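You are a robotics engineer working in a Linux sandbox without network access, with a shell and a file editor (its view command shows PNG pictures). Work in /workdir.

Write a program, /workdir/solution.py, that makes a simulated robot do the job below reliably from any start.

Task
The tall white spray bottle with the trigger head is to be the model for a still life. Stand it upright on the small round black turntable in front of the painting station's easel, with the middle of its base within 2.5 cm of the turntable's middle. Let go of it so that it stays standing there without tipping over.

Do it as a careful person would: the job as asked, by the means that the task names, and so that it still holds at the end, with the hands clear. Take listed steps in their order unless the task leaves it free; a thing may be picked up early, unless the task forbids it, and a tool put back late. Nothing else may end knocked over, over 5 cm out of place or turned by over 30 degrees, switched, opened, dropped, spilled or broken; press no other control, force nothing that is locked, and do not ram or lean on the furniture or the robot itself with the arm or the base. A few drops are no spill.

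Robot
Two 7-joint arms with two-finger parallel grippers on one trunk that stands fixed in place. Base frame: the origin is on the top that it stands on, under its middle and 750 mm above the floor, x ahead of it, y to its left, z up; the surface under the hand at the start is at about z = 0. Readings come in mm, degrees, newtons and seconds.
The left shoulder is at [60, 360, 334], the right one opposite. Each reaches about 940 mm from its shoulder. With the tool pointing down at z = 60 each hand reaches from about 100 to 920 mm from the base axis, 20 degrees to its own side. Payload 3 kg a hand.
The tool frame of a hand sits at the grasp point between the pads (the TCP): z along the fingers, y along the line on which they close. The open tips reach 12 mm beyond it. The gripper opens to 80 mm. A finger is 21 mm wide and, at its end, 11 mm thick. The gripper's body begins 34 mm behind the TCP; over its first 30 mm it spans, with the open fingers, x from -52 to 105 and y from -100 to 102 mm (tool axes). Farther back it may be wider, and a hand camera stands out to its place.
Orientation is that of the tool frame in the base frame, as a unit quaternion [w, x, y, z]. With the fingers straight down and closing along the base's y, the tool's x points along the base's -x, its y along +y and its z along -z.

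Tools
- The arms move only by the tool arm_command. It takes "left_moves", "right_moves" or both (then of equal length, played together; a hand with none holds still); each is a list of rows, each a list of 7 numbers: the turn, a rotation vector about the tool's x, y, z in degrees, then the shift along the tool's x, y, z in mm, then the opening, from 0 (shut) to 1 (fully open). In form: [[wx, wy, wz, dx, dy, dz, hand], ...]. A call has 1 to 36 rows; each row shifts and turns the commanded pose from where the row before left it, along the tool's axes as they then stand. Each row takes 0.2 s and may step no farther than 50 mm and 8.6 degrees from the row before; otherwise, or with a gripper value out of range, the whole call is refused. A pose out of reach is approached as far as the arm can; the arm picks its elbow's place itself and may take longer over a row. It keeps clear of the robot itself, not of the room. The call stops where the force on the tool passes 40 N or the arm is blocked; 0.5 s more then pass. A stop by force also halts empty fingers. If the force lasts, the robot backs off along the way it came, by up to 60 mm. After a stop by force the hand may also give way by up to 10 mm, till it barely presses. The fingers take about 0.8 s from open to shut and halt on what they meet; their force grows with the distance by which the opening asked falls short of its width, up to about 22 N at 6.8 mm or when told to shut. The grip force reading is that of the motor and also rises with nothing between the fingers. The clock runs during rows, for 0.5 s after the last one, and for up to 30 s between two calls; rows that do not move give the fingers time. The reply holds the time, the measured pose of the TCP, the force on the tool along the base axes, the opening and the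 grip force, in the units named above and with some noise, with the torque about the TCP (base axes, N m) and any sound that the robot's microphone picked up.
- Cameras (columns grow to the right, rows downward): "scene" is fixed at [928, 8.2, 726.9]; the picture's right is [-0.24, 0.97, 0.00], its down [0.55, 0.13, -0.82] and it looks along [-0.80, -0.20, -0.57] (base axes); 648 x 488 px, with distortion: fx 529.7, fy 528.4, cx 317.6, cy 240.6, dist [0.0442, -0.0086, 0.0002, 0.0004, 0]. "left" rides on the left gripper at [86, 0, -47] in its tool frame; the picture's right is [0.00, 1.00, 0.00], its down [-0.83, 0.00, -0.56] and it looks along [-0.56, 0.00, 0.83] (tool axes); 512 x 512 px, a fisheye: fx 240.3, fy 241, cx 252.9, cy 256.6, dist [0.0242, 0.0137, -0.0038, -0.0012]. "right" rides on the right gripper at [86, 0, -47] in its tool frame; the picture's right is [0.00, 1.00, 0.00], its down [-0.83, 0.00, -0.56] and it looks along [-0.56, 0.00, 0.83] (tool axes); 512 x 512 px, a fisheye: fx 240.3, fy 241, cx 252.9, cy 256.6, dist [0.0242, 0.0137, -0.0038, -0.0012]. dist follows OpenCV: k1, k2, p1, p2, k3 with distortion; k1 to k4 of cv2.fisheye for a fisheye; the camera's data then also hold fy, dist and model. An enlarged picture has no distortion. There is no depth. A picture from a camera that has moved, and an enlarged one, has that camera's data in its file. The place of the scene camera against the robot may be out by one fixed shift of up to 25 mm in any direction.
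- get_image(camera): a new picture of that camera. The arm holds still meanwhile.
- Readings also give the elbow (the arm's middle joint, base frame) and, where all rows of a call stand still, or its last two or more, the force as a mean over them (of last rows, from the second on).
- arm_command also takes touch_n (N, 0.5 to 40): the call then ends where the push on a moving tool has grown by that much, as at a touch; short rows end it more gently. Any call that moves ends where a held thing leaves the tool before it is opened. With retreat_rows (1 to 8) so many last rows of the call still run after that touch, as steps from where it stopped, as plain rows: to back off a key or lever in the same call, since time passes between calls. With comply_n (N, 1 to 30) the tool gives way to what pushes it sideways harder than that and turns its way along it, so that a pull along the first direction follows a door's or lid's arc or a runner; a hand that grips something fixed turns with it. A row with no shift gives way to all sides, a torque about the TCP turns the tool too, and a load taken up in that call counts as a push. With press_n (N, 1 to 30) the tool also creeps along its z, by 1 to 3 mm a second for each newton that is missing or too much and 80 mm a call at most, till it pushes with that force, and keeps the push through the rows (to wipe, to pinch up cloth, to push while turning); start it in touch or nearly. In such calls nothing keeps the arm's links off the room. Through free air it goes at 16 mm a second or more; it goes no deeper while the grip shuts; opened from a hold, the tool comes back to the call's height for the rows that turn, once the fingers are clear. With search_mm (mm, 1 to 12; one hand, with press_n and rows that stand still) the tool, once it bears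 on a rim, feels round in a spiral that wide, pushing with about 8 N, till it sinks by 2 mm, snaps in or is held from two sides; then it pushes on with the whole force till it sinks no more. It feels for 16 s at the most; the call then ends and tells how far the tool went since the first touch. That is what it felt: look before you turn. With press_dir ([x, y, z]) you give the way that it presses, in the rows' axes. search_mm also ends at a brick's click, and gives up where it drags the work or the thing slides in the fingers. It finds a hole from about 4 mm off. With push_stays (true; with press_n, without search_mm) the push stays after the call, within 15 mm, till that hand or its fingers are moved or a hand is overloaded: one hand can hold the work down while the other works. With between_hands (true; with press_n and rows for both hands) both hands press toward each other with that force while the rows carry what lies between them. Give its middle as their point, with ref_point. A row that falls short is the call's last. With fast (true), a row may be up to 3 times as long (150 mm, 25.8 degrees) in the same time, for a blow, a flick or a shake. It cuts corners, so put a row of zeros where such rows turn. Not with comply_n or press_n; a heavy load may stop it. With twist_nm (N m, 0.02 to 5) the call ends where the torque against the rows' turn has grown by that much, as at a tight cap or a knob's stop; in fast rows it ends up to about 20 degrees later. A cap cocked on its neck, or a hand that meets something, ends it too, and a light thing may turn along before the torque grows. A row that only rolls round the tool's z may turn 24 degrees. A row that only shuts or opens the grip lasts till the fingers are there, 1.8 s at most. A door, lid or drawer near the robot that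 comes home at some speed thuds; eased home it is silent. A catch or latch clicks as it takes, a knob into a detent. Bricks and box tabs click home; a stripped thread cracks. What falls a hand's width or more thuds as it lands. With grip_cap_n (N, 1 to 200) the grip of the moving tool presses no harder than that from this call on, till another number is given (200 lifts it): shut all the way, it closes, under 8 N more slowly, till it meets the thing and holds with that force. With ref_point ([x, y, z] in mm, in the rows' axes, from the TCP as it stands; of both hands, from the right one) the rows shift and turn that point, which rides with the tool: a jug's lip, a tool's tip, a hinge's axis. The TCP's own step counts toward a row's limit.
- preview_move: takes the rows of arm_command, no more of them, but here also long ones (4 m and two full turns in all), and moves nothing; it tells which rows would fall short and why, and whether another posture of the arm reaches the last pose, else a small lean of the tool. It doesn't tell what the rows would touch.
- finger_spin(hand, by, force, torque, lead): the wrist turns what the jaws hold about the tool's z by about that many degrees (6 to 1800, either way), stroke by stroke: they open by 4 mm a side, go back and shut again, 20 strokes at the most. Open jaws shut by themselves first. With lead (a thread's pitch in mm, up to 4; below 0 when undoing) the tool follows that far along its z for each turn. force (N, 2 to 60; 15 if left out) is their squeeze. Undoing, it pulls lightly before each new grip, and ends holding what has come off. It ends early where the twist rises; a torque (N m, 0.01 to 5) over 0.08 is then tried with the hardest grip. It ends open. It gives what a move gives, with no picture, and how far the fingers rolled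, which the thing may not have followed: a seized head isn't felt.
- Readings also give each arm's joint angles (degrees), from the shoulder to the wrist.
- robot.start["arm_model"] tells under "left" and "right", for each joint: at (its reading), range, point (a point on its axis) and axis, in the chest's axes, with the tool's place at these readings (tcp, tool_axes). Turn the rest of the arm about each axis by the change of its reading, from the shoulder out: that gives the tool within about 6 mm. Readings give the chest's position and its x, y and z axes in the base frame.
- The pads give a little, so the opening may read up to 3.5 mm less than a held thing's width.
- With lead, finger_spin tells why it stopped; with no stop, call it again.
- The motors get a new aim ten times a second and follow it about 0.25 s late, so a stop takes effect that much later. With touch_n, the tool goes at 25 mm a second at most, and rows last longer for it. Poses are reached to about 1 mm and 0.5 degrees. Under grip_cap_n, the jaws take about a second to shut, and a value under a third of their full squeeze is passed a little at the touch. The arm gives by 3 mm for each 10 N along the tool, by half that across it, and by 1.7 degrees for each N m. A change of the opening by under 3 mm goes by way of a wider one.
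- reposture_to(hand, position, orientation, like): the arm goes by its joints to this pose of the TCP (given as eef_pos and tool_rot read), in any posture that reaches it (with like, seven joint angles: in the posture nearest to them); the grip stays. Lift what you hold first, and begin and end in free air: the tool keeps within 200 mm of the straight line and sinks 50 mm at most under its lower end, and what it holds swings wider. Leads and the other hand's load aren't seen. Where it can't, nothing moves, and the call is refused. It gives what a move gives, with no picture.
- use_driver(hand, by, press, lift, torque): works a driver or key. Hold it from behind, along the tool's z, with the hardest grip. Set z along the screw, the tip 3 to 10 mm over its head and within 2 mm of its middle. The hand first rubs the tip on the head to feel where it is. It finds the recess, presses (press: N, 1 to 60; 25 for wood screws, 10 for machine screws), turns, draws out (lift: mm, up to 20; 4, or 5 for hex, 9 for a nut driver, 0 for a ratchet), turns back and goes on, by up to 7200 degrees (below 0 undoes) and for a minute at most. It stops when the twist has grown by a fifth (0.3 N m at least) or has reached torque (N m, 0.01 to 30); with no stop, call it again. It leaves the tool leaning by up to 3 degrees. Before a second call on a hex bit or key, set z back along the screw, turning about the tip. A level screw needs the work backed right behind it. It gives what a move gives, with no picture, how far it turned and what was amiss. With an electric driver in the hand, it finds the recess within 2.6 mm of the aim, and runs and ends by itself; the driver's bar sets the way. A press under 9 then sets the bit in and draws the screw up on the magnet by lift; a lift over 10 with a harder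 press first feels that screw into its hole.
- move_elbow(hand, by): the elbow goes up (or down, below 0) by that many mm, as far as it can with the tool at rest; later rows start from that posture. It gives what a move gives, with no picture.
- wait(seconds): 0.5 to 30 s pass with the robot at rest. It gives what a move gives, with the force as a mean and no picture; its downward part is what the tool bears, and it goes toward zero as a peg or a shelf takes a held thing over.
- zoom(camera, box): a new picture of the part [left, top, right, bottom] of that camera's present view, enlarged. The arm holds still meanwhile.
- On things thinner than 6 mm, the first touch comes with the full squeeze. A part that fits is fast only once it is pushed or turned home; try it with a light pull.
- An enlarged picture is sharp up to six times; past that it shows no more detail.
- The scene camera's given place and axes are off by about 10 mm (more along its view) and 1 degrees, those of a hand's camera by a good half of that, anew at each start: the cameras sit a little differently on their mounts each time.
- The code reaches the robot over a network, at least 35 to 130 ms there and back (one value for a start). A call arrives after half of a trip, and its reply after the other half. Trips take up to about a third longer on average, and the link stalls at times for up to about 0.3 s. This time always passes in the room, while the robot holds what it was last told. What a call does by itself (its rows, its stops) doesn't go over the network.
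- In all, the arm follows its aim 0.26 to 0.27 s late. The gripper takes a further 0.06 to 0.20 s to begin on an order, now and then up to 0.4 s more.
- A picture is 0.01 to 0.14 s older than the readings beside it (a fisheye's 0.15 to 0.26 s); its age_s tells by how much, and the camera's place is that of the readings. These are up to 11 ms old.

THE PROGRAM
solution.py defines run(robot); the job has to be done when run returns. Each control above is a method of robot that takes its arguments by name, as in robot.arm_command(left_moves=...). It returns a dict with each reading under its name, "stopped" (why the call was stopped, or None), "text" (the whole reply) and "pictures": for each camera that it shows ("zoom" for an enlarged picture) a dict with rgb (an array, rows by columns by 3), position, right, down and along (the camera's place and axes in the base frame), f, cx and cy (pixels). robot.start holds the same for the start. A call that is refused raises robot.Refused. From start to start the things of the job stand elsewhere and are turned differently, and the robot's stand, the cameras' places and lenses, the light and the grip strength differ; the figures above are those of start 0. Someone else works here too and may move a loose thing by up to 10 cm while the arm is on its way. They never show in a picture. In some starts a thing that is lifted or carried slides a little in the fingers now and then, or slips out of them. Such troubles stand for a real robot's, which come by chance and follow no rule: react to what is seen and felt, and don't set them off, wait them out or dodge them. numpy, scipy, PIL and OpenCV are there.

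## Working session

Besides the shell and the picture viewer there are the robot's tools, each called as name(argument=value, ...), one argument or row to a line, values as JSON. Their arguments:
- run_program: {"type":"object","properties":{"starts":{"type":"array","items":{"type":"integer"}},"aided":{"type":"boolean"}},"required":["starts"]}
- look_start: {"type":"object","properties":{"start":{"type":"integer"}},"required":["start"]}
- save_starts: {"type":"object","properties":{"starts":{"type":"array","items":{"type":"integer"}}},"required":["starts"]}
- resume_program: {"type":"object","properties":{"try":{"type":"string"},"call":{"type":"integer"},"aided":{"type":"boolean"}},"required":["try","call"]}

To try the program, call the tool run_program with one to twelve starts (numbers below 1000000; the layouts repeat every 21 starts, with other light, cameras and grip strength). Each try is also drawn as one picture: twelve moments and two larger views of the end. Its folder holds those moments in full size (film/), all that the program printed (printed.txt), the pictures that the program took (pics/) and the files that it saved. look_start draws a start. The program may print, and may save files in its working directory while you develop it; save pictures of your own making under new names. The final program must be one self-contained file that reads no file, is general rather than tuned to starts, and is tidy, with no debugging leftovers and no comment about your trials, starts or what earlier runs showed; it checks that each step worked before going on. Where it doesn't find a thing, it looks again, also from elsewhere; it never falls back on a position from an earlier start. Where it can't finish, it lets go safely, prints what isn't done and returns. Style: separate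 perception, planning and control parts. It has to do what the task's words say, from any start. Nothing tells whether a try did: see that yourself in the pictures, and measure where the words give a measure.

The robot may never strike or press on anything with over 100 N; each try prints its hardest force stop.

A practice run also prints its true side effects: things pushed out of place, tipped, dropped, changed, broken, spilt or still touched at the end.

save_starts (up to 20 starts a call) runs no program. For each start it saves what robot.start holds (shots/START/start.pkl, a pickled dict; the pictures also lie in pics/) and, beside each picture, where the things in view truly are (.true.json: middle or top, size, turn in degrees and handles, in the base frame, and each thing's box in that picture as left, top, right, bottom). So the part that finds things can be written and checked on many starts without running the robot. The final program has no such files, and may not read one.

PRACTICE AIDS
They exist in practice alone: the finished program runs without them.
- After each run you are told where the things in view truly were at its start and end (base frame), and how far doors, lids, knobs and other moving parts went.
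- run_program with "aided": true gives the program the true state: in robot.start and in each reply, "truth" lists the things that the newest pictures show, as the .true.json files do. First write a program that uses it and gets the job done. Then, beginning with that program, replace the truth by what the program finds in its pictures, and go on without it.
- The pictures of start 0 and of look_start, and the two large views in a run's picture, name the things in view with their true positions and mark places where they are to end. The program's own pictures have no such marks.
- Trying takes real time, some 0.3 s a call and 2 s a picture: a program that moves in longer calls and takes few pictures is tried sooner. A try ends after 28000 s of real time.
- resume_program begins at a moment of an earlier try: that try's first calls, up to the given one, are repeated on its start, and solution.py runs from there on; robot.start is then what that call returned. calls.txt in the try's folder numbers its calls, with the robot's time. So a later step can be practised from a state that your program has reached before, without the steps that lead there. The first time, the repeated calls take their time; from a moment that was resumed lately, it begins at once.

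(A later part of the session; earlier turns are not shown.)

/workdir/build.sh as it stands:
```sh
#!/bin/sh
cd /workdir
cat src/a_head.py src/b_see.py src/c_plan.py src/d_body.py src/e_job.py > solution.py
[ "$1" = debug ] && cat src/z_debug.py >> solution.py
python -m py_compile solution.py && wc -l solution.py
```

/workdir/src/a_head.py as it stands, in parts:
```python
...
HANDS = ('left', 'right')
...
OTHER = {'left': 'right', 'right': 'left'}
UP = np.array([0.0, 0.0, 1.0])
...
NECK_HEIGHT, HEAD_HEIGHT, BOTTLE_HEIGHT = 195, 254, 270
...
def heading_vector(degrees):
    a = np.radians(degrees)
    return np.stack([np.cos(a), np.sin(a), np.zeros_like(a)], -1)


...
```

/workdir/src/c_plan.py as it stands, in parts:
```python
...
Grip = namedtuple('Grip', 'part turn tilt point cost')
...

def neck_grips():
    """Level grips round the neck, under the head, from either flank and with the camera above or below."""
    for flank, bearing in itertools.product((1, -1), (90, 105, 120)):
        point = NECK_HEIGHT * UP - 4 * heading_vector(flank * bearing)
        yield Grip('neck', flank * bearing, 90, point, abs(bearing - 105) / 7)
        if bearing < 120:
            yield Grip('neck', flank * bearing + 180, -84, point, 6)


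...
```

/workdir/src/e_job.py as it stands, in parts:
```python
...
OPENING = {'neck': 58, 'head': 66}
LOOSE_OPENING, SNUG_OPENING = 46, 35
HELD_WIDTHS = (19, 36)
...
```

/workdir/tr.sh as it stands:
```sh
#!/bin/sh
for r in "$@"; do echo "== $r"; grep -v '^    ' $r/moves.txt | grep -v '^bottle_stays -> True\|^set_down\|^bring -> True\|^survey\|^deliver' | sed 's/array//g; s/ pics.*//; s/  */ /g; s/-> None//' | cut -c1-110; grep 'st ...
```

View /workdir/runs/027_start85/film.png

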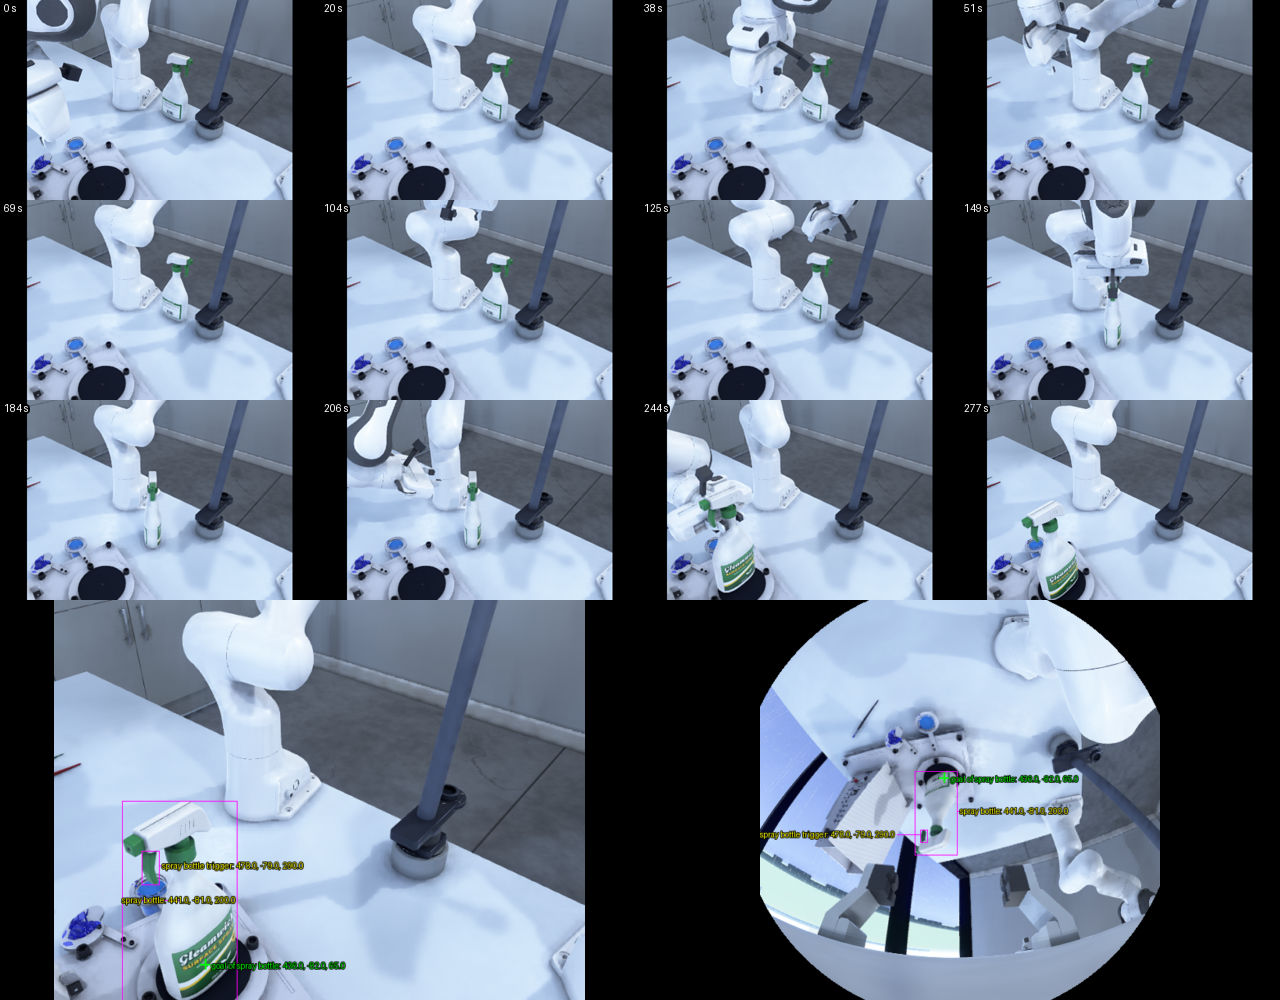

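```bash
cd /workdir && ls runs/027_start85 && cp solution.py tmp/final_027.py && grep -v 'get_image' runs/027_start85/calls.txt | awk '{printf "%s:%s%s ", $1, $2, ($4=="arm_command"?"":"P")} END{print ""}'; grep -i 'stop\|left the' runs/027_start8[58]/calls.txt | head
```

```text
calls.txt
film
film.png
pics
printed.txt
solution.py
1:2.3 2:4.4 3:4.9P 4:7.2 5:9.7 6:10.7 7:11.2P 8:13.8 9:16.9 10:17.9 13:19.6P 14:22.4 15:25.1 16:26.4 18:27.2P 19:28.5 20:31.6 21:34.2 22:35.5 24:36.3P 25:37.4 26:39.9 27:42.4 28:43.5 29:44.3P 30:47.6 31:50.7 32:52.0 34:52.9P 35:54.1 36:57.2 37:59.9 38:61.4 40:62.2P 41:63.3 42:65.6 43:67.8 44:68.9 45:91.4P 46:93.9 47:96.4 48:98.3 49:100.2 50:102.1 53:104.2 56:106.2 59:108.2 62:110.2 65:112.2 68:114.1 71:116.1 74:118.0 77:120.0 80:122.0 83:124.5 86:127.3 89:130.2 92:131.9 93:133.1 94:134.3 95:135.4 96:136.7 97:137.4P 98:139.3 99:140.8 100:143.3 101:146.6 102:149.3 103:150.5 104:151.6 105:152.7 106:153.9 107:155.0 108:156.3 109:159.3 112:164.8P 113:167.4 114:169.8 115:172.3 116:174.8 117:175.9 120:183.6P 121:186.1 122:188.0 125:190.1 128:192.1 131:194.2 134:196.2 137:198.2 140:200.1 143:202.2 146:204.1 149:206.1 152:208.1 155:210.0 158:212.1 161:214.1 164:216.0 167:219.4 170:222.2 173:225.0 176:226.6 177:227.9 178:229.0 179:230.5 180:231.8 181:232.8P 182:236.0 183:238.0 184:241.1 185:244.4 186:247.2 187:248.5 188:250.1 189:251.6 190:253.5 191:254.8 192:255.9 193:259.1 196:264.0P 197:265.1 198:267.8 199:270.5 200:273.1 201:275.8 202:276.9 
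```

```bash
cd /workdir && cat > solution.py <<'EOF'
def run(robot):
    s = robot.start
    for h in ('left', 'right'):
        print(h, s[h + '_eef_pos'], s[h + '_tool_rot'], s[h + '_grip_width'], s[h + '_force'])
    r = robot.zoom(camera='scene', box=[0, 100, 420, 488])
    print([(t['name'], t.get('centre'), t.get('yaw'), t.get('tilt')) for t in r['truth'] if t['name'] == 'spray bottle'])
EOF
```

```text
(no output)
```

resume_program(
  try="027_start85",
  call=179,
  aided=true,
)

```text
start 85: the program ran to its end; ended at 228 s after 1 calls; force stops 0; side effects: sprayer trigger is still touched; picture: runs/028_start85/film.png
truly, at the start (base frame, mm): spray bottle middle [13.0, -149.0, 135.0], turned -90.0 degrees; turntable top [436.0, -82.0, 65.0], turned -90.0 degrees; canvas panel middle [627.0, -129.0, 220.0], turned -105.0 degrees; black selector knob middle [694.0, -239.0, 320.0], turned to 160.0 degrees (shut 0.0, open 280.0); painting station middle [544.0, -158.0, 182.0], turned -105.0 degrees; white jog knob middle [655.0, -225.0, 118.0], turned to -0.0 degrees (shut -90.0, open 90.0); black turntable middle [436.0, -82.0, 63.0], turned to -0.0 degrees (shut 0.0, open 360.0); red start button middle [682.0, -240.0, 111.0], slid to -0.0 (shut 0.0, open 3.0); rinse glass middle [385.0, -274.0, 29.0], turned -105.0 degrees
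truly, at the end (base frame, mm): spray bottle middle [174.0, -126.0, 138.0], turned -139.0 degrees; turntable top [436.0, -82.0, 65.0], turned -90.0 degrees; spray bottle trigger middle [196.0, -106.0, 231.0], turned to -0.0 degrees (shut 0.0, open 20.0); black turntable middle [436.0, -82.0, 63.0], turned to -0.0 degrees (shut 0.0, open 360.0); rinse glass middle [385.0, -274.0, 29.0], turned -105.0 degrees
truly, parts that move: black selector knob turns from 0 (shut) to 280 (open) degrees: 160 at the start, 160 to 160 on the way, 160 at the end; white jog knob turns from -90 (shut) to 90 (open) degrees: -0 at the start, -0 to -0 on the way, -0 at the end; black turntable turns from 0 (shut) to 360 (open) degrees: -0 at the start, -0 to -0 on the way, -0 at the end; red start button slides from 0 (shut) to 3 (open) mm: -0 at the start, -0 to -0 on the way, -0 at the end; spray bottle trigger turns from 0 (shut) to 20 (open) degrees: -0 at the start, -0 to -0 on the way, -0 at the end
left [270.2, 329.1, 539.8] [0.074, 0.535, 0.84, -0.048] 80.3 [1.1, 0.3, 0.3]
right [165.5, -125.6, 194.5] [0.642, -0.301, -0.639, -0.299] 35.1 [-0.6, -0.2, -6.4]
[('spray bottle', [174.0, -126.0, 138.0], -139.0, 4)]
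```

resume_program(
  try="027_start85",
  call=186,
  aided=true,
)

```text
start 85: the program ran to its end; ended at 245 s after 1 calls; force stops 0; side effects: sprayer is still touched; picture: runs/029_start85/film.png
truly, at the start (base frame, mm): spray bottle middle [13.0, -149.0, 135.0], turned -90.0 degrees; turntable top [436.0, -82.0, 65.0], turned -90.0 degrees; canvas panel middle [627.0, -129.0, 220.0], turned -105.0 degrees; black selector knob middle [694.0, -239.0, 320.0], turned to 160.0 degrees (shut 0.0, open 280.0); painting station middle [544.0, -158.0, 182.0], turned -105.0 degrees; white jog knob middle [655.0, -225.0, 118.0], turned to -0.0 degrees (shut -90.0, open 90.0); black turntable middle [436.0, -82.0, 63.0], turned to -0.0 degrees (shut 0.0, open 360.0); red start button middle [682.0, -240.0, 111.0], slid to -0.0 (shut 0.0, open 3.0); rinse glass middle [385.0, -274.0, 29.0], turned -105.0 degrees
truly, at the end (base frame, mm): spray bottle middle [441.0, -80.0, 201.0], turned -179.0 degrees; turntable top [436.0, -82.0, 65.0], turned -90.0 degrees; spray bottle trigger middle [474.0, -79.0, 293.0], turned to -0.0 degrees (shut 0.0, open 20.0); black turntable middle [436.0, -82.0, 63.0], turned to 0.3 degrees (shut 0.0, open 360.0); canvas panel middle [627.0, -129.0, 220.0], turned -105.0 degrees; painting station middle [544.0, -158.0, 182.0], turned -105.0 degrees; rinse glass middle [385.0, -274.0, 29.0], turned -105.0 degrees; paint brush middle [577.0, -377.0, 3.0], turned 18.0 degrees
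truly, parts that move: black selector knob turns from 0 (shut) to 280 (open) degrees: 160 at the start, 160 to 160 on the way, 160 at the end; white jog knob turns from -90 (shut) to 90 (open) degrees: -0 at the start, -0 to -0 on the way, -0 at the end; black turntable turns from 0 (shut) to 360 (open) degrees: -0 at the start, -0 to 0.3 on the way, 0.3 at the end; red start button slides from 0 (shut) to 3 (open) mm: -0 at the start, -0 to -0 on the way, -0 at the end; spray bottle trigger turns from 0 (shut) to 20 (open) degrees: -0 at the start, -0 to -0 on the way, -0 at the end
left [270.2, 329.1, 539.8] [0.074, 0.535, 0.84, -0.048] 80.3 [1.1, 0.3, 0.3]
right [436.8, -74.0, 258.4] [-0.501, 0.5, 0.497, 0.502] 30.4 [0.2, 0.1, -6.2]
[('spray bottle', [441.0, -80.0, 201.0], -179.0, 3)]
```

```bash
cd /workdir && cp tmp/final_027.py solution.py; ls -d runs/* | tail -2; ls runs/029*/pics | tail -2
```

```text
runs/028_start85
runs/029_start85
218_zoom.json
218_zoom.png
```

```bash
cd /workdir && cat > src/probe_gap.py <<'EOF'

def run(robot):
    s = robot.start
    hand = [h for h in HANDS if s[h + '_grip_width'] < 36][0]
    other = OTHER[hand]
    w, x, y, z = s[hand + '_tool_rot']; R = Rotation.from_quat([x, y, z, w]).as_matrix()
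    out = open('probe.txt', 'a')
    at = np.array(s[hand + '_eef_pos']) - [0, 0, 65]
    back = -R[:, 2] * [1, 1, 0]
    def go(z, opening, shift=np.zeros(3)):
        robot.arm_command(**{hand + '_moves': [[0] * 6 + [opening / 80]]})
        d = np.array([0, 0, z - at[2]]) + shift; at[2] = z
        robot.arm_command(**{hand + '_moves': [[0, 0, 0, *(d @ R / 2).tolist(), opening / 80]] * 2})
        r = robot.wait(seconds=1)
        return f"{r[hand + '_eef_pos'][2] - 65:.0f}:{r[hand + '_force'][2]:.1f}", r[hand + '_force'][2]
    def truth():
        T = {t['name']: t for t in robot.get_image(camera=other)['truth']}
        b = T.get('spray bottle', {}); return f"{b.get('centre')} {b.get('yaw')} {b.get('tilt')}"
    def tell(*a): out.write(' '.join(map(str, a)) + '\n'); out.flush()
    tell('start', at, s[hand + '_grip_width'], truth())
    for opening in (31, 32, 33):
        go(193, 34 if opening == 31 else opening); go(193, opening); line = []
        for z in (191, 189, 187, 185, 183):
            text, f = go(z, opening); line.append(text)
            if f > 2.5: break
        tell('down', opening, *line, truth())
    for depth in (0, 6):
        go(185, 35, depth * back)
        for opening in (35, 37, 39, 41, 43, 46):
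            go(185, opening); line = []
            for z in (187, 189, 191, 194):
                text, f = go(z, opening); line.append(text)
                if f < -2: break
            go(185, opening)
            tell('up', depth, opening, *line, truth())
EOF
cat src/a_head.py src/probe_gap.py > solution.py
```

```text
(no output)
```

resume_program(
  try="015_start46",
  call=132,
  aided=true,
)

```text
start 46: the program ran to its end; ended at 461 s after 250 calls; force stops 0; side effects: none; picture: runs/030_start46/film.png
truly, at the start (base frame, mm): spray bottle middle [-14.0, -183.0, 135.0], turned -90.0 degrees; turntable top [436.0, 168.0, 65.0], turned -90.0 degrees; black selector knob middle [694.0, 11.0, 320.0], turned to 160.0 degrees (shut 0.0, open 280.0); canvas panel middle [627.0, 121.0, 220.0], turned -105.0 degrees; red start button middle [682.0, 10.0, 111.0], slid to -0.0 (shut 0.0, open 3.0); painting station middle [544.0, 92.0, 182.0], turned -105.0 degrees; paint brush middle [577.0, -127.0, 3.0], turned 18.0 degrees; black turntable middle [436.0, 168.0, 63.0], turned to -0.0 degrees (shut 0.0, open 360.0); rinse glass middle [385.0, -24.0, 29.0], turned -105.0 degrees
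truly, at the end (base frame, mm): spray bottle middle [440.0, 167.0, 200.0], turned 175.0 degrees; spray bottle trigger middle [477.0, 164.0, 290.0], turned to -0.0 degrees (shut 0.0, open 20.0); black turntable middle [436.0, 168.0, 63.0], turned to 1.2 degrees (shut 0.0, open 360.0); canvas panel middle [628.0, 121.0, 220.0], turned -105.0 degrees; painting station middle [544.0, 92.0, 182.0], turned -105.0 degrees; rinse glass middle [385.0, -24.0, 29.0], turned -105.0 degrees; black selector knob middle [694.0, 11.0, 320.0], turned to 160.0 degrees (shut 0.0, open 280.0)
truly, parts that move: black selector knob turns from 0 (shut) to 280 (open) degrees: 160 at the start, 160 to 160 on the way, 160 at the end; red start button slides from 0 (shut) to 3 (open) mm: -0 at the start, -0 to -0 on the way, -0 at the end; black turntable turns from 0 (shut) to 360 (open) degrees: -0 at the start, -5.3 to 6.8 on the way, 1.2 at the end; spray bottle trigger turns from 0 (shut) to 20 (open) degrees: -0 at the start, -0 to -0 on the way, -0 at the end
```

```bash
cd /workdir && cp tmp/final_027.py solution.py; cat $(ls -d runs/* | tail -1)/probe.txt; grep '^plan' runs/015_start46/moves.txt | cut -c1-60
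```

```text
start [434.9 174.1 196.1] 29.5 [437.0, 170.0, 200.0] 175.0 0
down 31 191:0.1 190:0.8 188:0.3 186:2.6 [438.0, 170.0, 200.0] 175.0 0
down 32 192:-0.4 190:0.0 187:-0.3 186:2.0 185:4.2 [437.0, 170.0, 200.0] 175.0 0
down 33 192:-0.1 190:0.9 187:0.4 186:1.4 184:2.8 [437.0, 170.0, 200.0] 178.0 0
up 0 35 187:0.4 189:-1.9 192:-0.6 195:-0.5 [437.0, 170.0, 200.0] 178.0 0
up 0 37 187:0.5 188:-4.9 [437.0, 170.0, 200.0] 178.0 0
up 0 39 188:1.0 189:-6.1 [439.0, 170.0, 200.0] 180.0 0
up 0 41 188:-1.0 189:-5.6 [439.0, 170.0, 200.0] -180.0 0
up 0 43 188:-1.0 189:-5.2 [440.0, 170.0, 200.0] -179.0 0
up 0 46 188:-0.4 189:-4.7 [440.0, 170.0, 200.0] -178.0 0
up 6 35 188:-0.2 190:0.2 192:-1.5 195:0.5 [439.0, 168.0, 200.0] 173.0 0
up 6 37 188:0.0 190:0.2 191:-0.2 195:-0.2 [439.0, 168.0, 200.0] 173.0 0
up 6 39 187:0.3 190:-0.1 192:0.6 194:-0.9 [440.0, 168.0, 200.0] 175.0 0
up 6 41 187:-1.1 189:-4.2 [440.0, 168.0, 200.0] 175.0 0
up 6 43 187:-0.2 189:-5.1 [440.0, 168.0, 200.0] 175.0 0
up 6 46 187:-1.0 188:-5.3 [440.0, 167.0, 200.0] 175.0 0
plan -> right head turn 180 tilt -24 cost 21 B[ -15.1 -185.6
plan -> right neck turn 90 tilt -84 cost 25 B[ 171.2 -131.3 
```

```bash
cd /workdir && grep -h '^plan.*neck' runs/014_start61/moves.txt runs/015_start43/moves.txt | cut -c1-50; python - <<'EOF'
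s=open('src/probe_gap.py').read()
a=s.index("    for opening in (31, 32, 33):"); b=s.index("    for depth in")
s=s[:a]+s[b:].replace("(0, 6)","(2,)").replace("(35, 37, 39, 41, 43, 46)","(38, 41, 43, 45, 48)")
open('src/probe_gap2.py','w').write(s)
EOF
cat src/a_head.py src/probe_gap2.py > solution.py
```

```text
plan -> right neck turn -105 tilt 90 cost 20 B[ 24
plan -> right neck turn -90 tilt 90 cost 19 B[ 170
```

resume_program(
  try="014_start61",
  call=79,
  aided=true,
)

```text
start 61: the program ran to its end; ended at 235 s after 99 calls; force stops 0; side effects: none; picture: runs/031_start61/film.png
truly, at the start (base frame, mm): spray bottle middle [247.0, -319.0, 135.0], turned -90.0 degrees; turntable top [436.0, 118.0, 65.0], turned -90.0 degrees; canvas panel middle [627.0, 71.0, 220.0], turned -105.0 degrees; spray bottle trigger middle [247.0, -283.0, 225.0], turned to -0.0 degrees (shut 0.0, open 20.0); painting station middle [544.0, 42.0, 182.0], turned -105.0 degrees; white jog knob middle [655.0, -25.0, 118.0], turned to -0.0 degrees (shut -90.0, open 90.0); red start button middle [682.0, -40.0, 111.0], slid to -0.0 (shut 0.0, open 3.0); black turntable middle [436.0, 118.0, 63.0], turned to -0.0 degrees (shut 0.0, open 360.0); rinse glass middle [385.0, -74.0, 29.0], turned -105.0 degrees; paint brush middle [577.0, -177.0, 3.0], turned 18.0 degrees
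truly, at the end (base frame, mm): spray bottle middle [437.0, 118.0, 200.0], turned -175.0 degrees; spray bottle trigger middle [473.0, 122.0, 290.0], turned to -0.0 degrees (shut 0.0, open 20.0); black turntable middle [436.0, 118.0, 63.0], turned to -0.8 degrees (shut 0.0, open 360.0); canvas panel middle [627.0, 71.0, 220.0], turned -105.0 degrees; painting station middle [544.0, 42.0, 182.0], turned -105.0 degrees; rinse glass middle [385.0, -74.0, 29.0], turned -105.0 degrees; paint brush middle [577.0, -177.0, 3.0], turned 18.0 degrees
truly, parts that move: spray bottle trigger turns from 0 (shut) to 20 (open) degrees: -0 at the start, -0 to -0 on the way, -0 at the end; white jog knob turns from -90 (shut) to 90 (open) degrees: -0 at the start, -0 to -0 on the way, -0 at the end; red start button slides from 0 (shut) to 3 (open) mm: -0 at the start, -0 to -0 on the way, -0 at the end; black turntable turns from 0 (shut) to 360 (open) degrees: -0 at the start, -0.8 to -0 on the way, -0.8 at the end
```

```bash
cd /workdir && cp tmp/final_027.py solution.py; cat $(ls -d runs/* | tail -1)/probe.txt
```

```text
start [435.1 123.1 197. ] 29.1 [437.0, 119.0, 200.0] -175.0 0
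up 2 38 187:0.0 190:0.4 192:-0.5 194:0.6 [437.0, 118.0, 200.0] -175.0 0
up 2 41 187:-0.6 190:0.7 192:0.8 194:-0.9 [437.0, 118.0, 200.0] -175.0 0
up 2 43 187:-0.2 188:0.1 191:0.0 194:-0.9 [437.0, 118.0, 200.0] -175.0 0
up 2 45 188:0.2 190:0.6 191:-0.2 194:0.3 [437.0, 118.0, 200.0] -175.0 0
up 2 48 187:-0.4 189:-0.7 191:0.3 194:0.4 [437.0, 118.0, 200.0] -175.0 0
```

```bash
cd /workdir && python - <<'EOF'
p='src/c_plan.py'; s=open(p).read()
old=s[s.index("def neck_grips():"):s.index("        yield Grip('neck', flank * bearing, 90")]
new='''def neck_grips():
    """Level grips round the neck, under the head, from either flank and with the camera above or below.

    They reach only so deep that it is the thin end of a finger that comes between the neck and the trigger.
    """
    for flank, (bearing, depth) in itertools.product((1, -1), ((90, -2), (105, 2), (120, 2))):
        point = NECK_HEIGHT * UP - depth * heading_vector(flank * bearing)
'''
s=s.replace(old,new)
open(p,'w').write(s)
p='src/e_job.py'; s=open(p).read()
s=s.replace("LOOSE_OPENING, SNUG_OPENING = 46, 35","LOOSE_OPENING, SNUG_OPENING = 46, 34")
open(p,'w').write(s)
EOF
./build.sh debug; (timeout 3000 python mc_plan.py 7 84 > tmp/mc2.txt 2>&1 &)
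```

```text
1125 solution.py
```

run_program(
  starts=[106,107,109,114,116,118,119,120],
)

```text
start 106: the program ran to its end; ended at 162 s after 113 calls; force stops 0; side effects: none; picture: runs/032_start106/film.png
truly, at the start (base frame, mm): spray bottle middle [13.0, -150.0, 135.0], turned -90.0 degrees; turntable top [436.0, -82.0, 65.0], turned -90.0 degrees; canvas panel middle [627.0, -129.0, 220.0], turned -105.0 degrees; black selector knob middle [694.0, -239.0, 320.0], turned to 160.0 degrees (shut 0.0, open 280.0); painting station middle [544.0, -158.0, 182.0], turned -105.0 degrees; white jog knob middle [655.0, -225.0, 118.0], turned to -0.0 degrees (shut -90.0, open 90.0); black turntable middle [436.0, -82.0, 63.0], turned to -0.0 degrees (shut 0.0, open 360.0); rinse glass middle [385.0, -274.0, 29.0], turned -105.0 degrees
truly, at the end (base frame, mm): spray bottle middle [439.0, -79.0, 200.0], turned -178.0 degrees; turntable top [436.0, -82.0, 65.0], turned -89.0 degrees; spray bottle trigger middle [476.0, -78.0, 290.0], turned to -0.0 degrees (shut 0.0, open 20.0)
truly, parts that move: black selector knob turns from 0 (shut) to 280 (open) degrees: 160 at the start, 160 to 160 on the way, 160 at the end; white jog knob turns from -90 (shut) to 90 (open) degrees: -0 at the start, -0 to -0 on the way, -0 at the end; black turntable turns from 0 (shut) to 360 (open) degrees: -0 at the start, -0 to 1 on the way, 1 at the end; spray bottle trigger turns from 0 (shut) to 20 (open) degrees: -0 at the start, -0 to -0 on the way, -0 at the end
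Done: the spray bottle stands in the middle of the turntable.

start 107: the program ran to its end; ended at 164 s after 112 calls; force stops 0; side effects: none; picture: runs/032_start107/film.png
truly, at the start (base frame, mm): spray bottle middle [186.0, -259.0, 135.0], turned -90.0 degrees; turntable top [436.0, 168.0, 65.0], turned -90.0 degrees; canvas panel middle [627.0, 121.0, 220.0], turned -105.0 degrees; black selector knob middle [694.0, 11.0, 320.0], turned to 160.0 degrees (shut 0.0, open 280.0); painting station middle [544.0, 92.0, 182.0], turned -105.0 degrees; white jog knob middle [655.0, 25.0, 118.0], turned to -0.0 degrees (shut -90.0, open 90.0); red start button middle [682.0, 10.0, 111.0], slid to -0.0 (shut 0.0, open 3.0); black turntable middle [436.0, 168.0, 63.0], turned to -0.0 degrees (shut 0.0, open 360.0); spray bottle trigger middle [186.0, -223.0, 225.0], turned to -0.0 degrees (shut 0.0, open 20.0); mixing cup middle [600.0, -550.0, 26.0], turned -90.0 degrees; blue lid middle [745.0, -550.0, 59.0], turned -102.0 degrees
truly, at the end (base frame, mm): spray bottle middle [430.0, 169.0, 200.0], turned 16.0 degrees; turntable top [436.0, 168.0, 65.0], turned -89.0 degrees; spray bottle trigger middle [394.0, 159.0, 290.0], turned to -0.0 degrees (shut 0.0, open 20.0)
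truly, parts that move: black selector knob turns from 0 (shut) to 280 (open) degrees: 160 at the start, 160 to 160 on the way, 160 at the end; white jog knob turns from -90 (shut) to 90 (open) degrees: -0 at the start, -0 to -0 on the way, -0 at the end; red start button slides from 0 (shut) to 3 (open) mm: -0 at the start, -0 to -0 on the way, -0 at the end; black turntable turns from 0 (shut) to 360 (open) degrees: -0 at the start, -0.3 to 1.2 on the way, 1.2 at the end; spray bottle trigger turns from 0 (shut) to 20 (open) degrees: -0 at the start, -0 to -0 on the way, -0 at the end
Done: the spray bottle stands in the middle of the turntable.

start 109: the program ran to its end; ended at 245 s after 188 calls; force stops 0; side effects: none; picture: runs/032_start109/film.png
truly, at the start (base frame, mm): spray bottle middle [-14.0, -183.0, 135.0], turned -90.0 degrees; turntable top [436.0, 168.0, 65.0], turned -90.0 degrees; black selector knob middle [694.0, 11.0, 320.0], turned to 160.0 degrees (shut 0.0, open 280.0); canvas panel middle [627.0, 121.0, 220.0], turned -105.0 degrees; white jog knob middle [655.0, 25.0, 118.0], turned to -0.0 degrees (shut -90.0, open 90.0); red start button middle [682.0, 10.0, 111.0], slid to -0.0 (shut 0.0, open 3.0); painting station middle [544.0, 92.0, 182.0], turned -105.0 degrees; paint brush middle [577.0, -127.0, 3.0], turned 18.0 degrees; rinse glass middle [385.0, -24.0, 29.0], turned -105.0 degrees; black turntable middle [436.0, 168.0, 63.0], turned to -0.0 degrees (shut 0.0, open 360.0)
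truly, at the end (base frame, mm): spray bottle middle [433.0, 172.0, 200.0], turned -15.0 degrees; turntable top [436.0, 168.0, 65.0], turned -89.0 degrees; spray bottle trigger middle [398.0, 181.0, 290.0], turned to -0.0 degrees (shut 0.0, open 20.0)
truly, parts that move: black selector knob turns from 0 (shut) to 280 (open) degrees: 160 at the start, 160 to 160 on the way, 160 at the end; white jog knob turns from -90 (shut) to 90 (open) degrees: -0 at the start, -0 to -0 on the way, -0 at the end; red start button slides from 0 (shut) to 3 (open) mm: -0 at the start, -0 to -0 on the way, -0 at the end; black turntable turns from 0 (shut) to 360 (open) degrees: -0 at the start, -0.1 to 1.1 on the way, 1.1 at the end; spray bottle trigger turns from 0 (shut) to 20 (open) degrees: -0 at the start, -0 to -0 on the way, -0 at the end
Done: the spray bottle stands in the middle of the turntable.

start 114: the program ran to its end; ended at 660 s after 577 calls; force stops 0; side effects: none; picture: runs/032_start114/film.png
truly, at the start (base frame, mm): spray bottle middle [57.0, -150.0, 135.0], turned -90.0 degrees; turntable top [436.0, 18.0, 65.0], turned -90.0 degrees; canvas panel middle [627.0, -29.0, 220.0], turned -105.0 degrees; black selector knob middle [694.0, -139.0, 320.0], turned to 160.0 degrees (shut 0.0, open 280.0); painting station middle [544.0, -58.0, 182.0], turned -105.0 degrees; black turntable middle [436.0, 18.0, 63.0], turned to -0.0 degrees (shut 0.0, open 360.0); white jog knob middle [655.0, -125.0, 118.0], turned to -0.0 degrees (shut -90.0, open 90.0); red start button middle [682.0, -140.0, 111.0], slid to -0.0 (shut 0.0, open 3.0); paint brush middle [577.0, -277.0, 3.0], turned 18.0 degrees; rinse glass middle [385.0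, -174.0, 29.0], turned -105.0 degrees
truly, at the end (base frame, mm): spray bottle middle [433.0, 20.0, 200.0], turned -4.0 degrees; turntable top [436.0, 18.0, 65.0], turned -90.0 degrees; spray bottle trigger middle [396.0, 23.0, 290.0], turned to -0.0 degrees (shut 0.0, open 20.0)
truly, parts that move: black selector knob turns from 0 (shut) to 280 (open) degrees: 160 at the start, 160 to 160 on the way, 160 at the end; black turntable turns from 0 (shut) to 360 (open) degrees: -0 at the start, -0.1 to -0 on the way, -0.1 at the end; white jog knob turns from -90 (shut) to 90 (open) degrees: -0 at the start, -0 to -0 on the way, -0 at the end; red start button slides from 0 (shut) to 3 (open) mm: -0 at the start, -0 to -0 on the way, -0 at the end; spray bottle trigger turns from 0 (shut) to 20 (open) degrees: -0 at the start, -0 to -0 on the way, -0 at the end
Done: the spray bottle stands in the middle of the turntable.

start 116: the program ran to its end; ended at 325 s after 272 calls; force stops 0; side effects: none; picture: runs/032_start116/film.png
truly, at the start (base frame, mm): spray bottle middle [-19.0, -190.0, 135.0], turned -90.0 degrees; turntable top [436.0, 118.0, 65.0], turned -90.0 degrees; black selector knob middle [694.0, -39.0, 320.0], turned to 160.0 degrees (shut 0.0, open 280.0); canvas panel middle [627.0, 71.0, 220.0], turned -105.0 degrees; white jog knob middle [655.0, -25.0, 118.0], turned to -0.0 degrees (shut -90.0, open 90.0); red start button middle [682.0, -40.0, 111.0], slid to -0.0 (shut 0.0, open 3.0); painting station middle [544.0, 42.0, 182.0], turned -105.0 degrees; paint brush middle [577.0, -177.0, 3.0], turned 18.0 degrees; black turntable middle [436.0, 118.0, 63.0], turned to -0.0 degrees (shut 0.0, open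 360.0); rinse glass middle [385.0, -74.0, 29.0], turned -105.0 degrees
truly, at the end (base frame, mm): spray bottle middle [442.0, 116.0, 200.0], turned 175.0 degrees; turntable top [436.0, 118.0, 65.0], turned -91.0 degrees; spray bottle trigger middle [478.0, 113.0, 290.0], turned to -0.0 degrees (shut 0.0, open 20.0)
truly, parts that move: black selector knob turns from 0 (shut) to 280 (open) degrees: 160 at the start, 160 to 160 on the way, 160 at the end; white jog knob turns from -90 (shut) to 90 (open) degrees: -0 at the start, -0 to -0 on the way, -0 at the end; red start button slides from 0 (shut) to 3 (open) mm: -0 at the start, -0 to -0 on the way, -0 at the end; black turntable turns from 0 (shut) to 360 (open) degrees: -0 at the start, -1.1 to -0 on the way, -1.1 at the end; spray bottle trigger turns from 0 (shut) to 20 (open) degrees: -0 at the start, -0 to -0 on the way, -0 at the end
Done: the spray bottle stands in the middle of the turntable.

start 118: the program ran to its end; ended at 242 s after 192 calls; force stops 0; side effects: none; picture: runs/032_start118/film.png
truly, at the start (base frame, mm): spray bottle middle [83.0, -177.0, 135.0], turned -90.0 degrees; turntable top [436.0, 168.0, 65.0], turned -90.0 degrees; canvas panel middle [627.0, 121.0, 220.0], turned -105.0 degrees; black selector knob middle [694.0, 11.0, 320.0], turned to 160.0 degrees (shut 0.0, open 280.0); painting station middle [544.0, 92.0, 182.0], turned -105.0 degrees; black turntable middle [436.0, 168.0, 63.0], turned to -0.0 degrees (shut 0.0, open 360.0); white jog knob middle [655.0, 25.0, 118.0], turned to -0.0 degrees (shut -90.0, open 90.0); red start button middle [682.0, 10.0, 111.0], slid to -0.0 (shut 0.0, open 3.0); rinse glass middle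 [385.0, -24.0, 29.0], turned -105.0 degrees; paint brush middle [577.0, -127.0, 3.0], turned 18.0 degrees
truly, at the end (base frame, mm): spray bottle middle [437.0, 166.0, 200.0], turned 177.0 degrees; turntable top [436.0, 168.0, 65.0], turned -83.0 degrees; spray bottle trigger middle [474.0, 165.0, 290.0], turned to -0.0 degrees (shut 0.0, open 20.0)
truly, parts that move: black selector knob turns from 0 (shut) to 280 (open) degrees: 160 at the start, 160 to 160 on the way, 160 at the end; black turntable turns from 0 (shut) to 360 (open) degrees: -0 at the start, -1.2 to 7.3 on the way, 7.3 at the end; white jog knob turns from -90 (shut) to 90 (open) degrees: -0 at the start, -0 to -0 on the way, -0 at the end; red start button slides from 0 (shut) to 3 (open) mm: -0 at the start, -0 to -0 on the way, -0 at the end; spray bottle trigger turns from 0 (shut) to 20 (open) degrees: -0 at the start, -0 to -0 on the way, -0 at the end
Done: the spray bottle stands in the middle of the turntable.

start 119: the program ran to its end; ended at 70 s after 44 calls; force stops 0; side effects: none; picture: runs/032_start119/film.png
truly, at the start (base frame, mm): spray bottle middle [-109.0, -79.0, 135.0], turned -90.0 degrees; turntable top [386.0, 118.0, 65.0], turned -90.0 degrees; canvas panel middle [577.0, 71.0, 220.0], turned -105.0 degrees; white jog knob middle [605.0, -25.0, 118.0], turned to -0.0 degrees (shut -90.0, open 90.0); red start button middle [632.0, -40.0, 111.0], slid to -0.0 (shut 0.0, open 3.0); painting station middle [494.0, 42.0, 182.0], turned -105.0 degrees; paint brush middle [527.0, -177.0, 3.0], turned 18.0 degrees; rinse glass middle [335.0, -74.0, 29.0], turned -105.0 degrees; black turntable middle [386.0, 118.0, 63.0],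 turned to -0.0 degrees (shut 0.0, open 360.0)
truly, at the end (base frame, mm): spray bottle middle [-109.0, -79.0, 135.0], turned -90.0 degrees; turntable top [386.0, 118.0, 65.0], turned -90.0 degrees
truly, parts that move: white jog knob turns from -90 (shut) to 90 (open) degrees: -0 at the start, -0 to -0 on the way, -0 at the end; red start button slides from 0 (shut) to 3 (open) mm: -0 at the start, -0 to -0 on the way, -0 at the end; black turntable turns from 0 (shut) to 360 (open) degrees: -0 at the start, -0 to -0 on the way, -0 at the end; black selector knob turns from 0 (shut) to 280 (open) degrees: 160 at the start, 160 to 160 on the way, 160 at the end; spray bottle trigger turns from 0 (shut) to 20 (open) degrees: -0 at the start, -0 to -0 on the way, -0 at the end
Not done: the spray bottle does not stand in the middle of the turntable; no arm has a free way to it.

start 120: the program ran to its end; ended at 339 s after 276 calls; force stops 0; side effects: none; picture: runs/032_start120/film.png
truly, at the start (base frame, mm): spray bottle middle [41.0, -184.0, 135.0], turned -90.0 degrees; turntable top [436.0, -182.0, 65.0], turned -90.0 degrees; canvas panel middle [627.0, -229.0, 220.0], turned -105.0 degrees; white jog knob middle [655.0, -325.0, 118.0], turned to -0.0 degrees (shut -90.0, open 90.0); red start button middle [682.0, -340.0, 111.0], slid to -0.0 (shut 0.0, open 3.0); black turntable middle [436.0, -182.0, 63.0], turned to -0.0 degrees (shut 0.0, open 360.0); rinse glass middle [385.0, -374.0, 29.0], turned -105.0 degrees; painting station middle [544.0, -258.0, 182.0], turned -105.0 degrees; paint brush middle [577.0, -477.0, 3.0], turned 18.0 degrees
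truly, at the end (base frame, mm): spray bottle middle [444.0, -184.0, 200.0], turned 175.0 degrees; turntable top [436.0, -182.0, 65.0], turned -91.0 degrees; spray bottle trigger middle [480.0, -187.0, 290.0], turned to -0.0 degrees (shut 0.0, open 20.0)
truly, parts that move: white jog knob turns from -90 (shut) to 90 (open) degrees: -0 at the start, -0 to -0 on the way, -0 at the end; red start button slides from 0 (shut) to 3 (open) mm: -0 at the start, -0 to -0 on the way, -0 at the end; black turntable turns from 0 (shut) to 360 (open) degrees: -0 at the start, -1.1 to -0 on the way, -0.6 at the end; spray bottle trigger turns from 0 (shut) to 20 (open) degrees: -0 at the start, -0 to -0 on the way, -0 at the end; black selector knob turns from 0 (shut) to 280 (open) degrees: 160 at the start, 160 to 160 on the way, 160 at the end
Done: the spray bottle stands in the middle of the turntable.
```

```bash
cd /workdir && ./tr.sh runs/032_* | grep -v '^withdraw\|^locate\|^take -> True'; for r in runs/032_*; do echo $r; grep -B2 '^take -> True' $r/moves.txt | grep '^   ' | sed 's/.*err//' | cut -c1-50; done; wc -l tmp/mc2.txt; grep FAIL tmp/mc2.txt
```

```text
== runs/032_start106
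plan -> right neck turn 90 tilt -84 cost 42 B[ 11.6 -153.7 0. ] 91 
== runs/032_start107
plan -> left neck turn -90 tilt 90 cost 29 B[ 184.7 -262.6 0. ] 91 
== runs/032_start109
go -> False None ('right', ([320.8, 223.9, 346. , 45. , 0. ]))
plan -> right head turn 180 tilt -24 cost 21 B[ -16.6 -185.5 0. ] 89 
plan -> left neck turn -105 tilt 90 cost 20 B[ 167.2 -129.2 0. ] 95 
== runs/032_start114
plan -> right neck turn 90 tilt -84 cost 27 B[ 56.5 -153.2 0. ] 91 
take -> False B[ 59.1 -152.7 0. ] 91 
plan -> right neck turn 90 tilt -84 cost 28 B[ 57.4 -152.7 0. ] 95 
take -> False B[ 59.8 -152.4 0. ] 96 
plan -> right neck turn 90 tilt -84 cost 28 B[ 57.8 -152.7 0. ] 95 
take -> False B[ 59.8 -152.3 0. ] 96 
plan -> right neck turn 90 tilt -84 cost 28 B[ 57.4 -153.3 0. ] 95 
take -> False B[ 59.6 -152.7 0. ] 96 
plan -> right neck turn 90 tilt -84 cost 26 B[ 57.5 -153.2 0. ] 96 
take -> False B[ 59.4 -152.5 0. ] 96 
plan -> right neck turn 90 tilt -84 cost 26 B[ 57.6 -153. 0. ] 96 
take -> False B[ 59.4 -152.4 0. ] 96 
plan -> right neck turn -90 tilt 90 cost 24 B[ 57.6 -153.4 0. ] 96 
bring -> False B[ 56.3 -151.1 0. ] 92 
bring -> False B[ 56.3 -151.1 0. ] 92 
plan -> left neck turn -105 tilt 90 cost 21 B[ 56.9 -147. 0. ] 120 
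    117.4 r [  61. -153.  195. -179.  -84.] err [ 0.4 -0.  -7.6] [-0.3, -0.4, -0.6] 34.3 [  73.    4.  -28.  162.   44.   96. -171.] stopped in row 3 (right hand): the held thing left the tool; the commanded pose is now the measured one
    189.3 r [  62. -152.  195. -174.  -84.] err [ 2.1 -0.3 -7. ] [-0.6, -0.6, 0.7] 38.7 [  70.    5.  -23.  159.   42.   97. -171.] stopped in row 3 (right hand): the held thing left the tool; the commanded pose is now the measured one
    258.5 r [  62. -152.  195. -174.  -84.] err [ 0.1  0.7 -7. ] [0.8, 0.5, 0.4] 33.9 [  78.    6.  -30.  159.   42.   98. -171.] stopped in row 3 (right hand): the held thing left the tool; the commanded pose is now the measured one
    330.7 r [  62. -152.  195. -174.  -84.] err [ 0.9  1.  -5.7] [-0.5, 1.1, 0.1] 32.3 [  88.    6.  -40.  159.   42.   99. -172.] stopped in row 3 (right hand): the held thing left the tool; the commanded pose is now the measured one
    403.2 r [  61. -152.  195. -174.  -84.] err [ 1.1 -0.2 -7.6] [-0.6, -1.0, 0.8] 34.5 [  79.    6.  -32.  159.   42.   98. -172.] stopped in row 3 (right hand): the held thing left the tool; the commanded pose is now the measured one
    475.0 r [  61. -152.  195. -174.  -84.] err [ 0.4 -0.9 -5.9] [-0.7, 1.2, -0.1] 34.3 [  71.    4.  -24.  160.   42.   97. -171.] stopped in row 3 (right hand): the held thing left the tool; the commanded pose is now the measured one
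== runs/032_start116
plan -> right head turn 180 tilt -24 cost 23 B[ -21.1 -193.5 0. ] 89 
plan -> right neck turn -90 tilt 90 cost 22 B[ 172.8 -128.4 0. ] 54 
take -> False B[ 171.8 -124. 0. ] 51 
plan -> right neck turn -90 tilt 90 cost 21 B[ 176.3 -124.2 0. ] 54 
    207.5 r [ 173. -125.  195.  -39.   90.] err [ 2.9  2.  -6.7] [1.1, 1.9, 1.0] 34.3 [-28.  12.  46. 161.  55.  89.  14.] stopped in row 3 (right hand): the held thing left the tool; the commanded pose is now the measured one
== runs/032_start118
plan -> right neck turn 90 tilt -84 cost 30 B[ 83.3 -180.8 0. ] 90 
take -> False B[ 83.6 -179.8 0. ] 90 
plan -> right neck turn 90 tilt -84 cost 30 B[ 83.4 -181.4 0. ] 90 
    125.0 r [  86. -180.  195. -180.  -84.] err [ 3.2  0.3 -4.8] [0.7, -0.7, 0.2] 32.9 [  69.    3.  -32.  162.   37.   97. -172.] stopped in row 4 (right hand): the held thing left the tool; the commanded pose is now the measured one
== runs/032_start119
== runs/032_start120
plan -> right head turn 180 tilt -24 cost 24 B[ 38.4 -187.1 0. ] 89 
plan -> right neck turn -90 tilt 90 cost 20 B[ 168.5 -129.6 0. ] 53 
take -> False B[ 169.5 -127.3 0. ] 52 
plan -> right neck turn -90 tilt 90 cost 20 B[ 170.6 -128.1 0. ] 52 
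    217.7 r [ 171. -128.  195.  -38.   90.] err [ 1.1 -0.6 -8.2] [0.5, 0.7, -0.6] 34.1 [-28.  11.  46. 162.  54.  89.  13.] stopped in row 3 (right hand): the held thing left the tool; the commanded pose is now the measured one
runs/032_start106
 [ 0.5  0.3 -0.1] [0.9, 0.3, -1.3] 46.2 [  78.    
 [0.5 0.1 0.2] [0.3, -1.6, -0.3] 33.6 [  78.   -2.
runs/032_start107
 [-0.   0.2  0.3] [-0.5, 0.1, 0.0] 46.1 [33. 65. 4
 [-0.  -1.2  0.1] [-0.3, -1.6, -0.9] 33.6 [32. 64.
runs/032_start109
 [ 0.3  0.9 -0. ] [0.9, -0.3, -0.1] 46.0 [  94.  -
 [0.4 0.9 0.4] [0.1, -0.2, 0.4] 34.2 [  94.  -49. 
 [-0.1  1.8  0.2] [-0.3, -0.6, -0.7] 45.9 [ 23.  5
 [-0.3  1.5 -0.4] [-0.9, -0.5, 0.0] 34.2 [ 22.  50
runs/032_start114
 [ 0.1 -0.5 -0.2] [-0.4, 0.5, -0.1] 46.0 [-25.  23
 [ 0.  -0.6 -1.4] [-0.7, -0.6, -5.8] 34.1 [-27.  2
 [ 0.3 -0.8  0.8] [0.7, 0.0, 1.0] 46.1 [ 26.  35. 
 [-0.1 -0.9  1.6] [0.2, -0.6, 0.8] 34.1 [ 26.  33.
runs/032_start116
 [-0.6  0.6 -0.6] [0.0, 0.6, 0.3] 46.2 [  93.  -51
 [-0.6  1.2  0.1] [0.0, 1.3, 0.5] 33.9 [  93.  -51
 [ 0.1  1.3 -0.2] [0.4, -0.3, -0.1] 45.6 [-25.  13
 [-0.5  0.4 -0.8] [-0.8, 0.0, -4.6] 33.6 [-26.  10
runs/032_start118
 [ 0.6 -0.3  4.2] [-1.2, 0.4, 0.0] 46.0 [  65.    
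 [0.3 0.  2.6] [1.0, 0.2, -7.1] 33.8 [  64.    1. 
runs/032_start119
runs/032_start120
 [-0.6  0.4  1.1] [0.3, -1.2, -0.7] 46.2 [  90.  -
 [-0.6  0.2  1.3] [0.0, 0.4, 0.2] 33.9 [  90.  -51
 [-0.1 -0.1  0.5] [0.0, 0.1, -0.4] 45.5 [-27.  12.
 [-0.9  0.  -0.3] [0.3, -0.4, -6.0] 33.7 [-27.   9
84 tmp/mc2.txt
```

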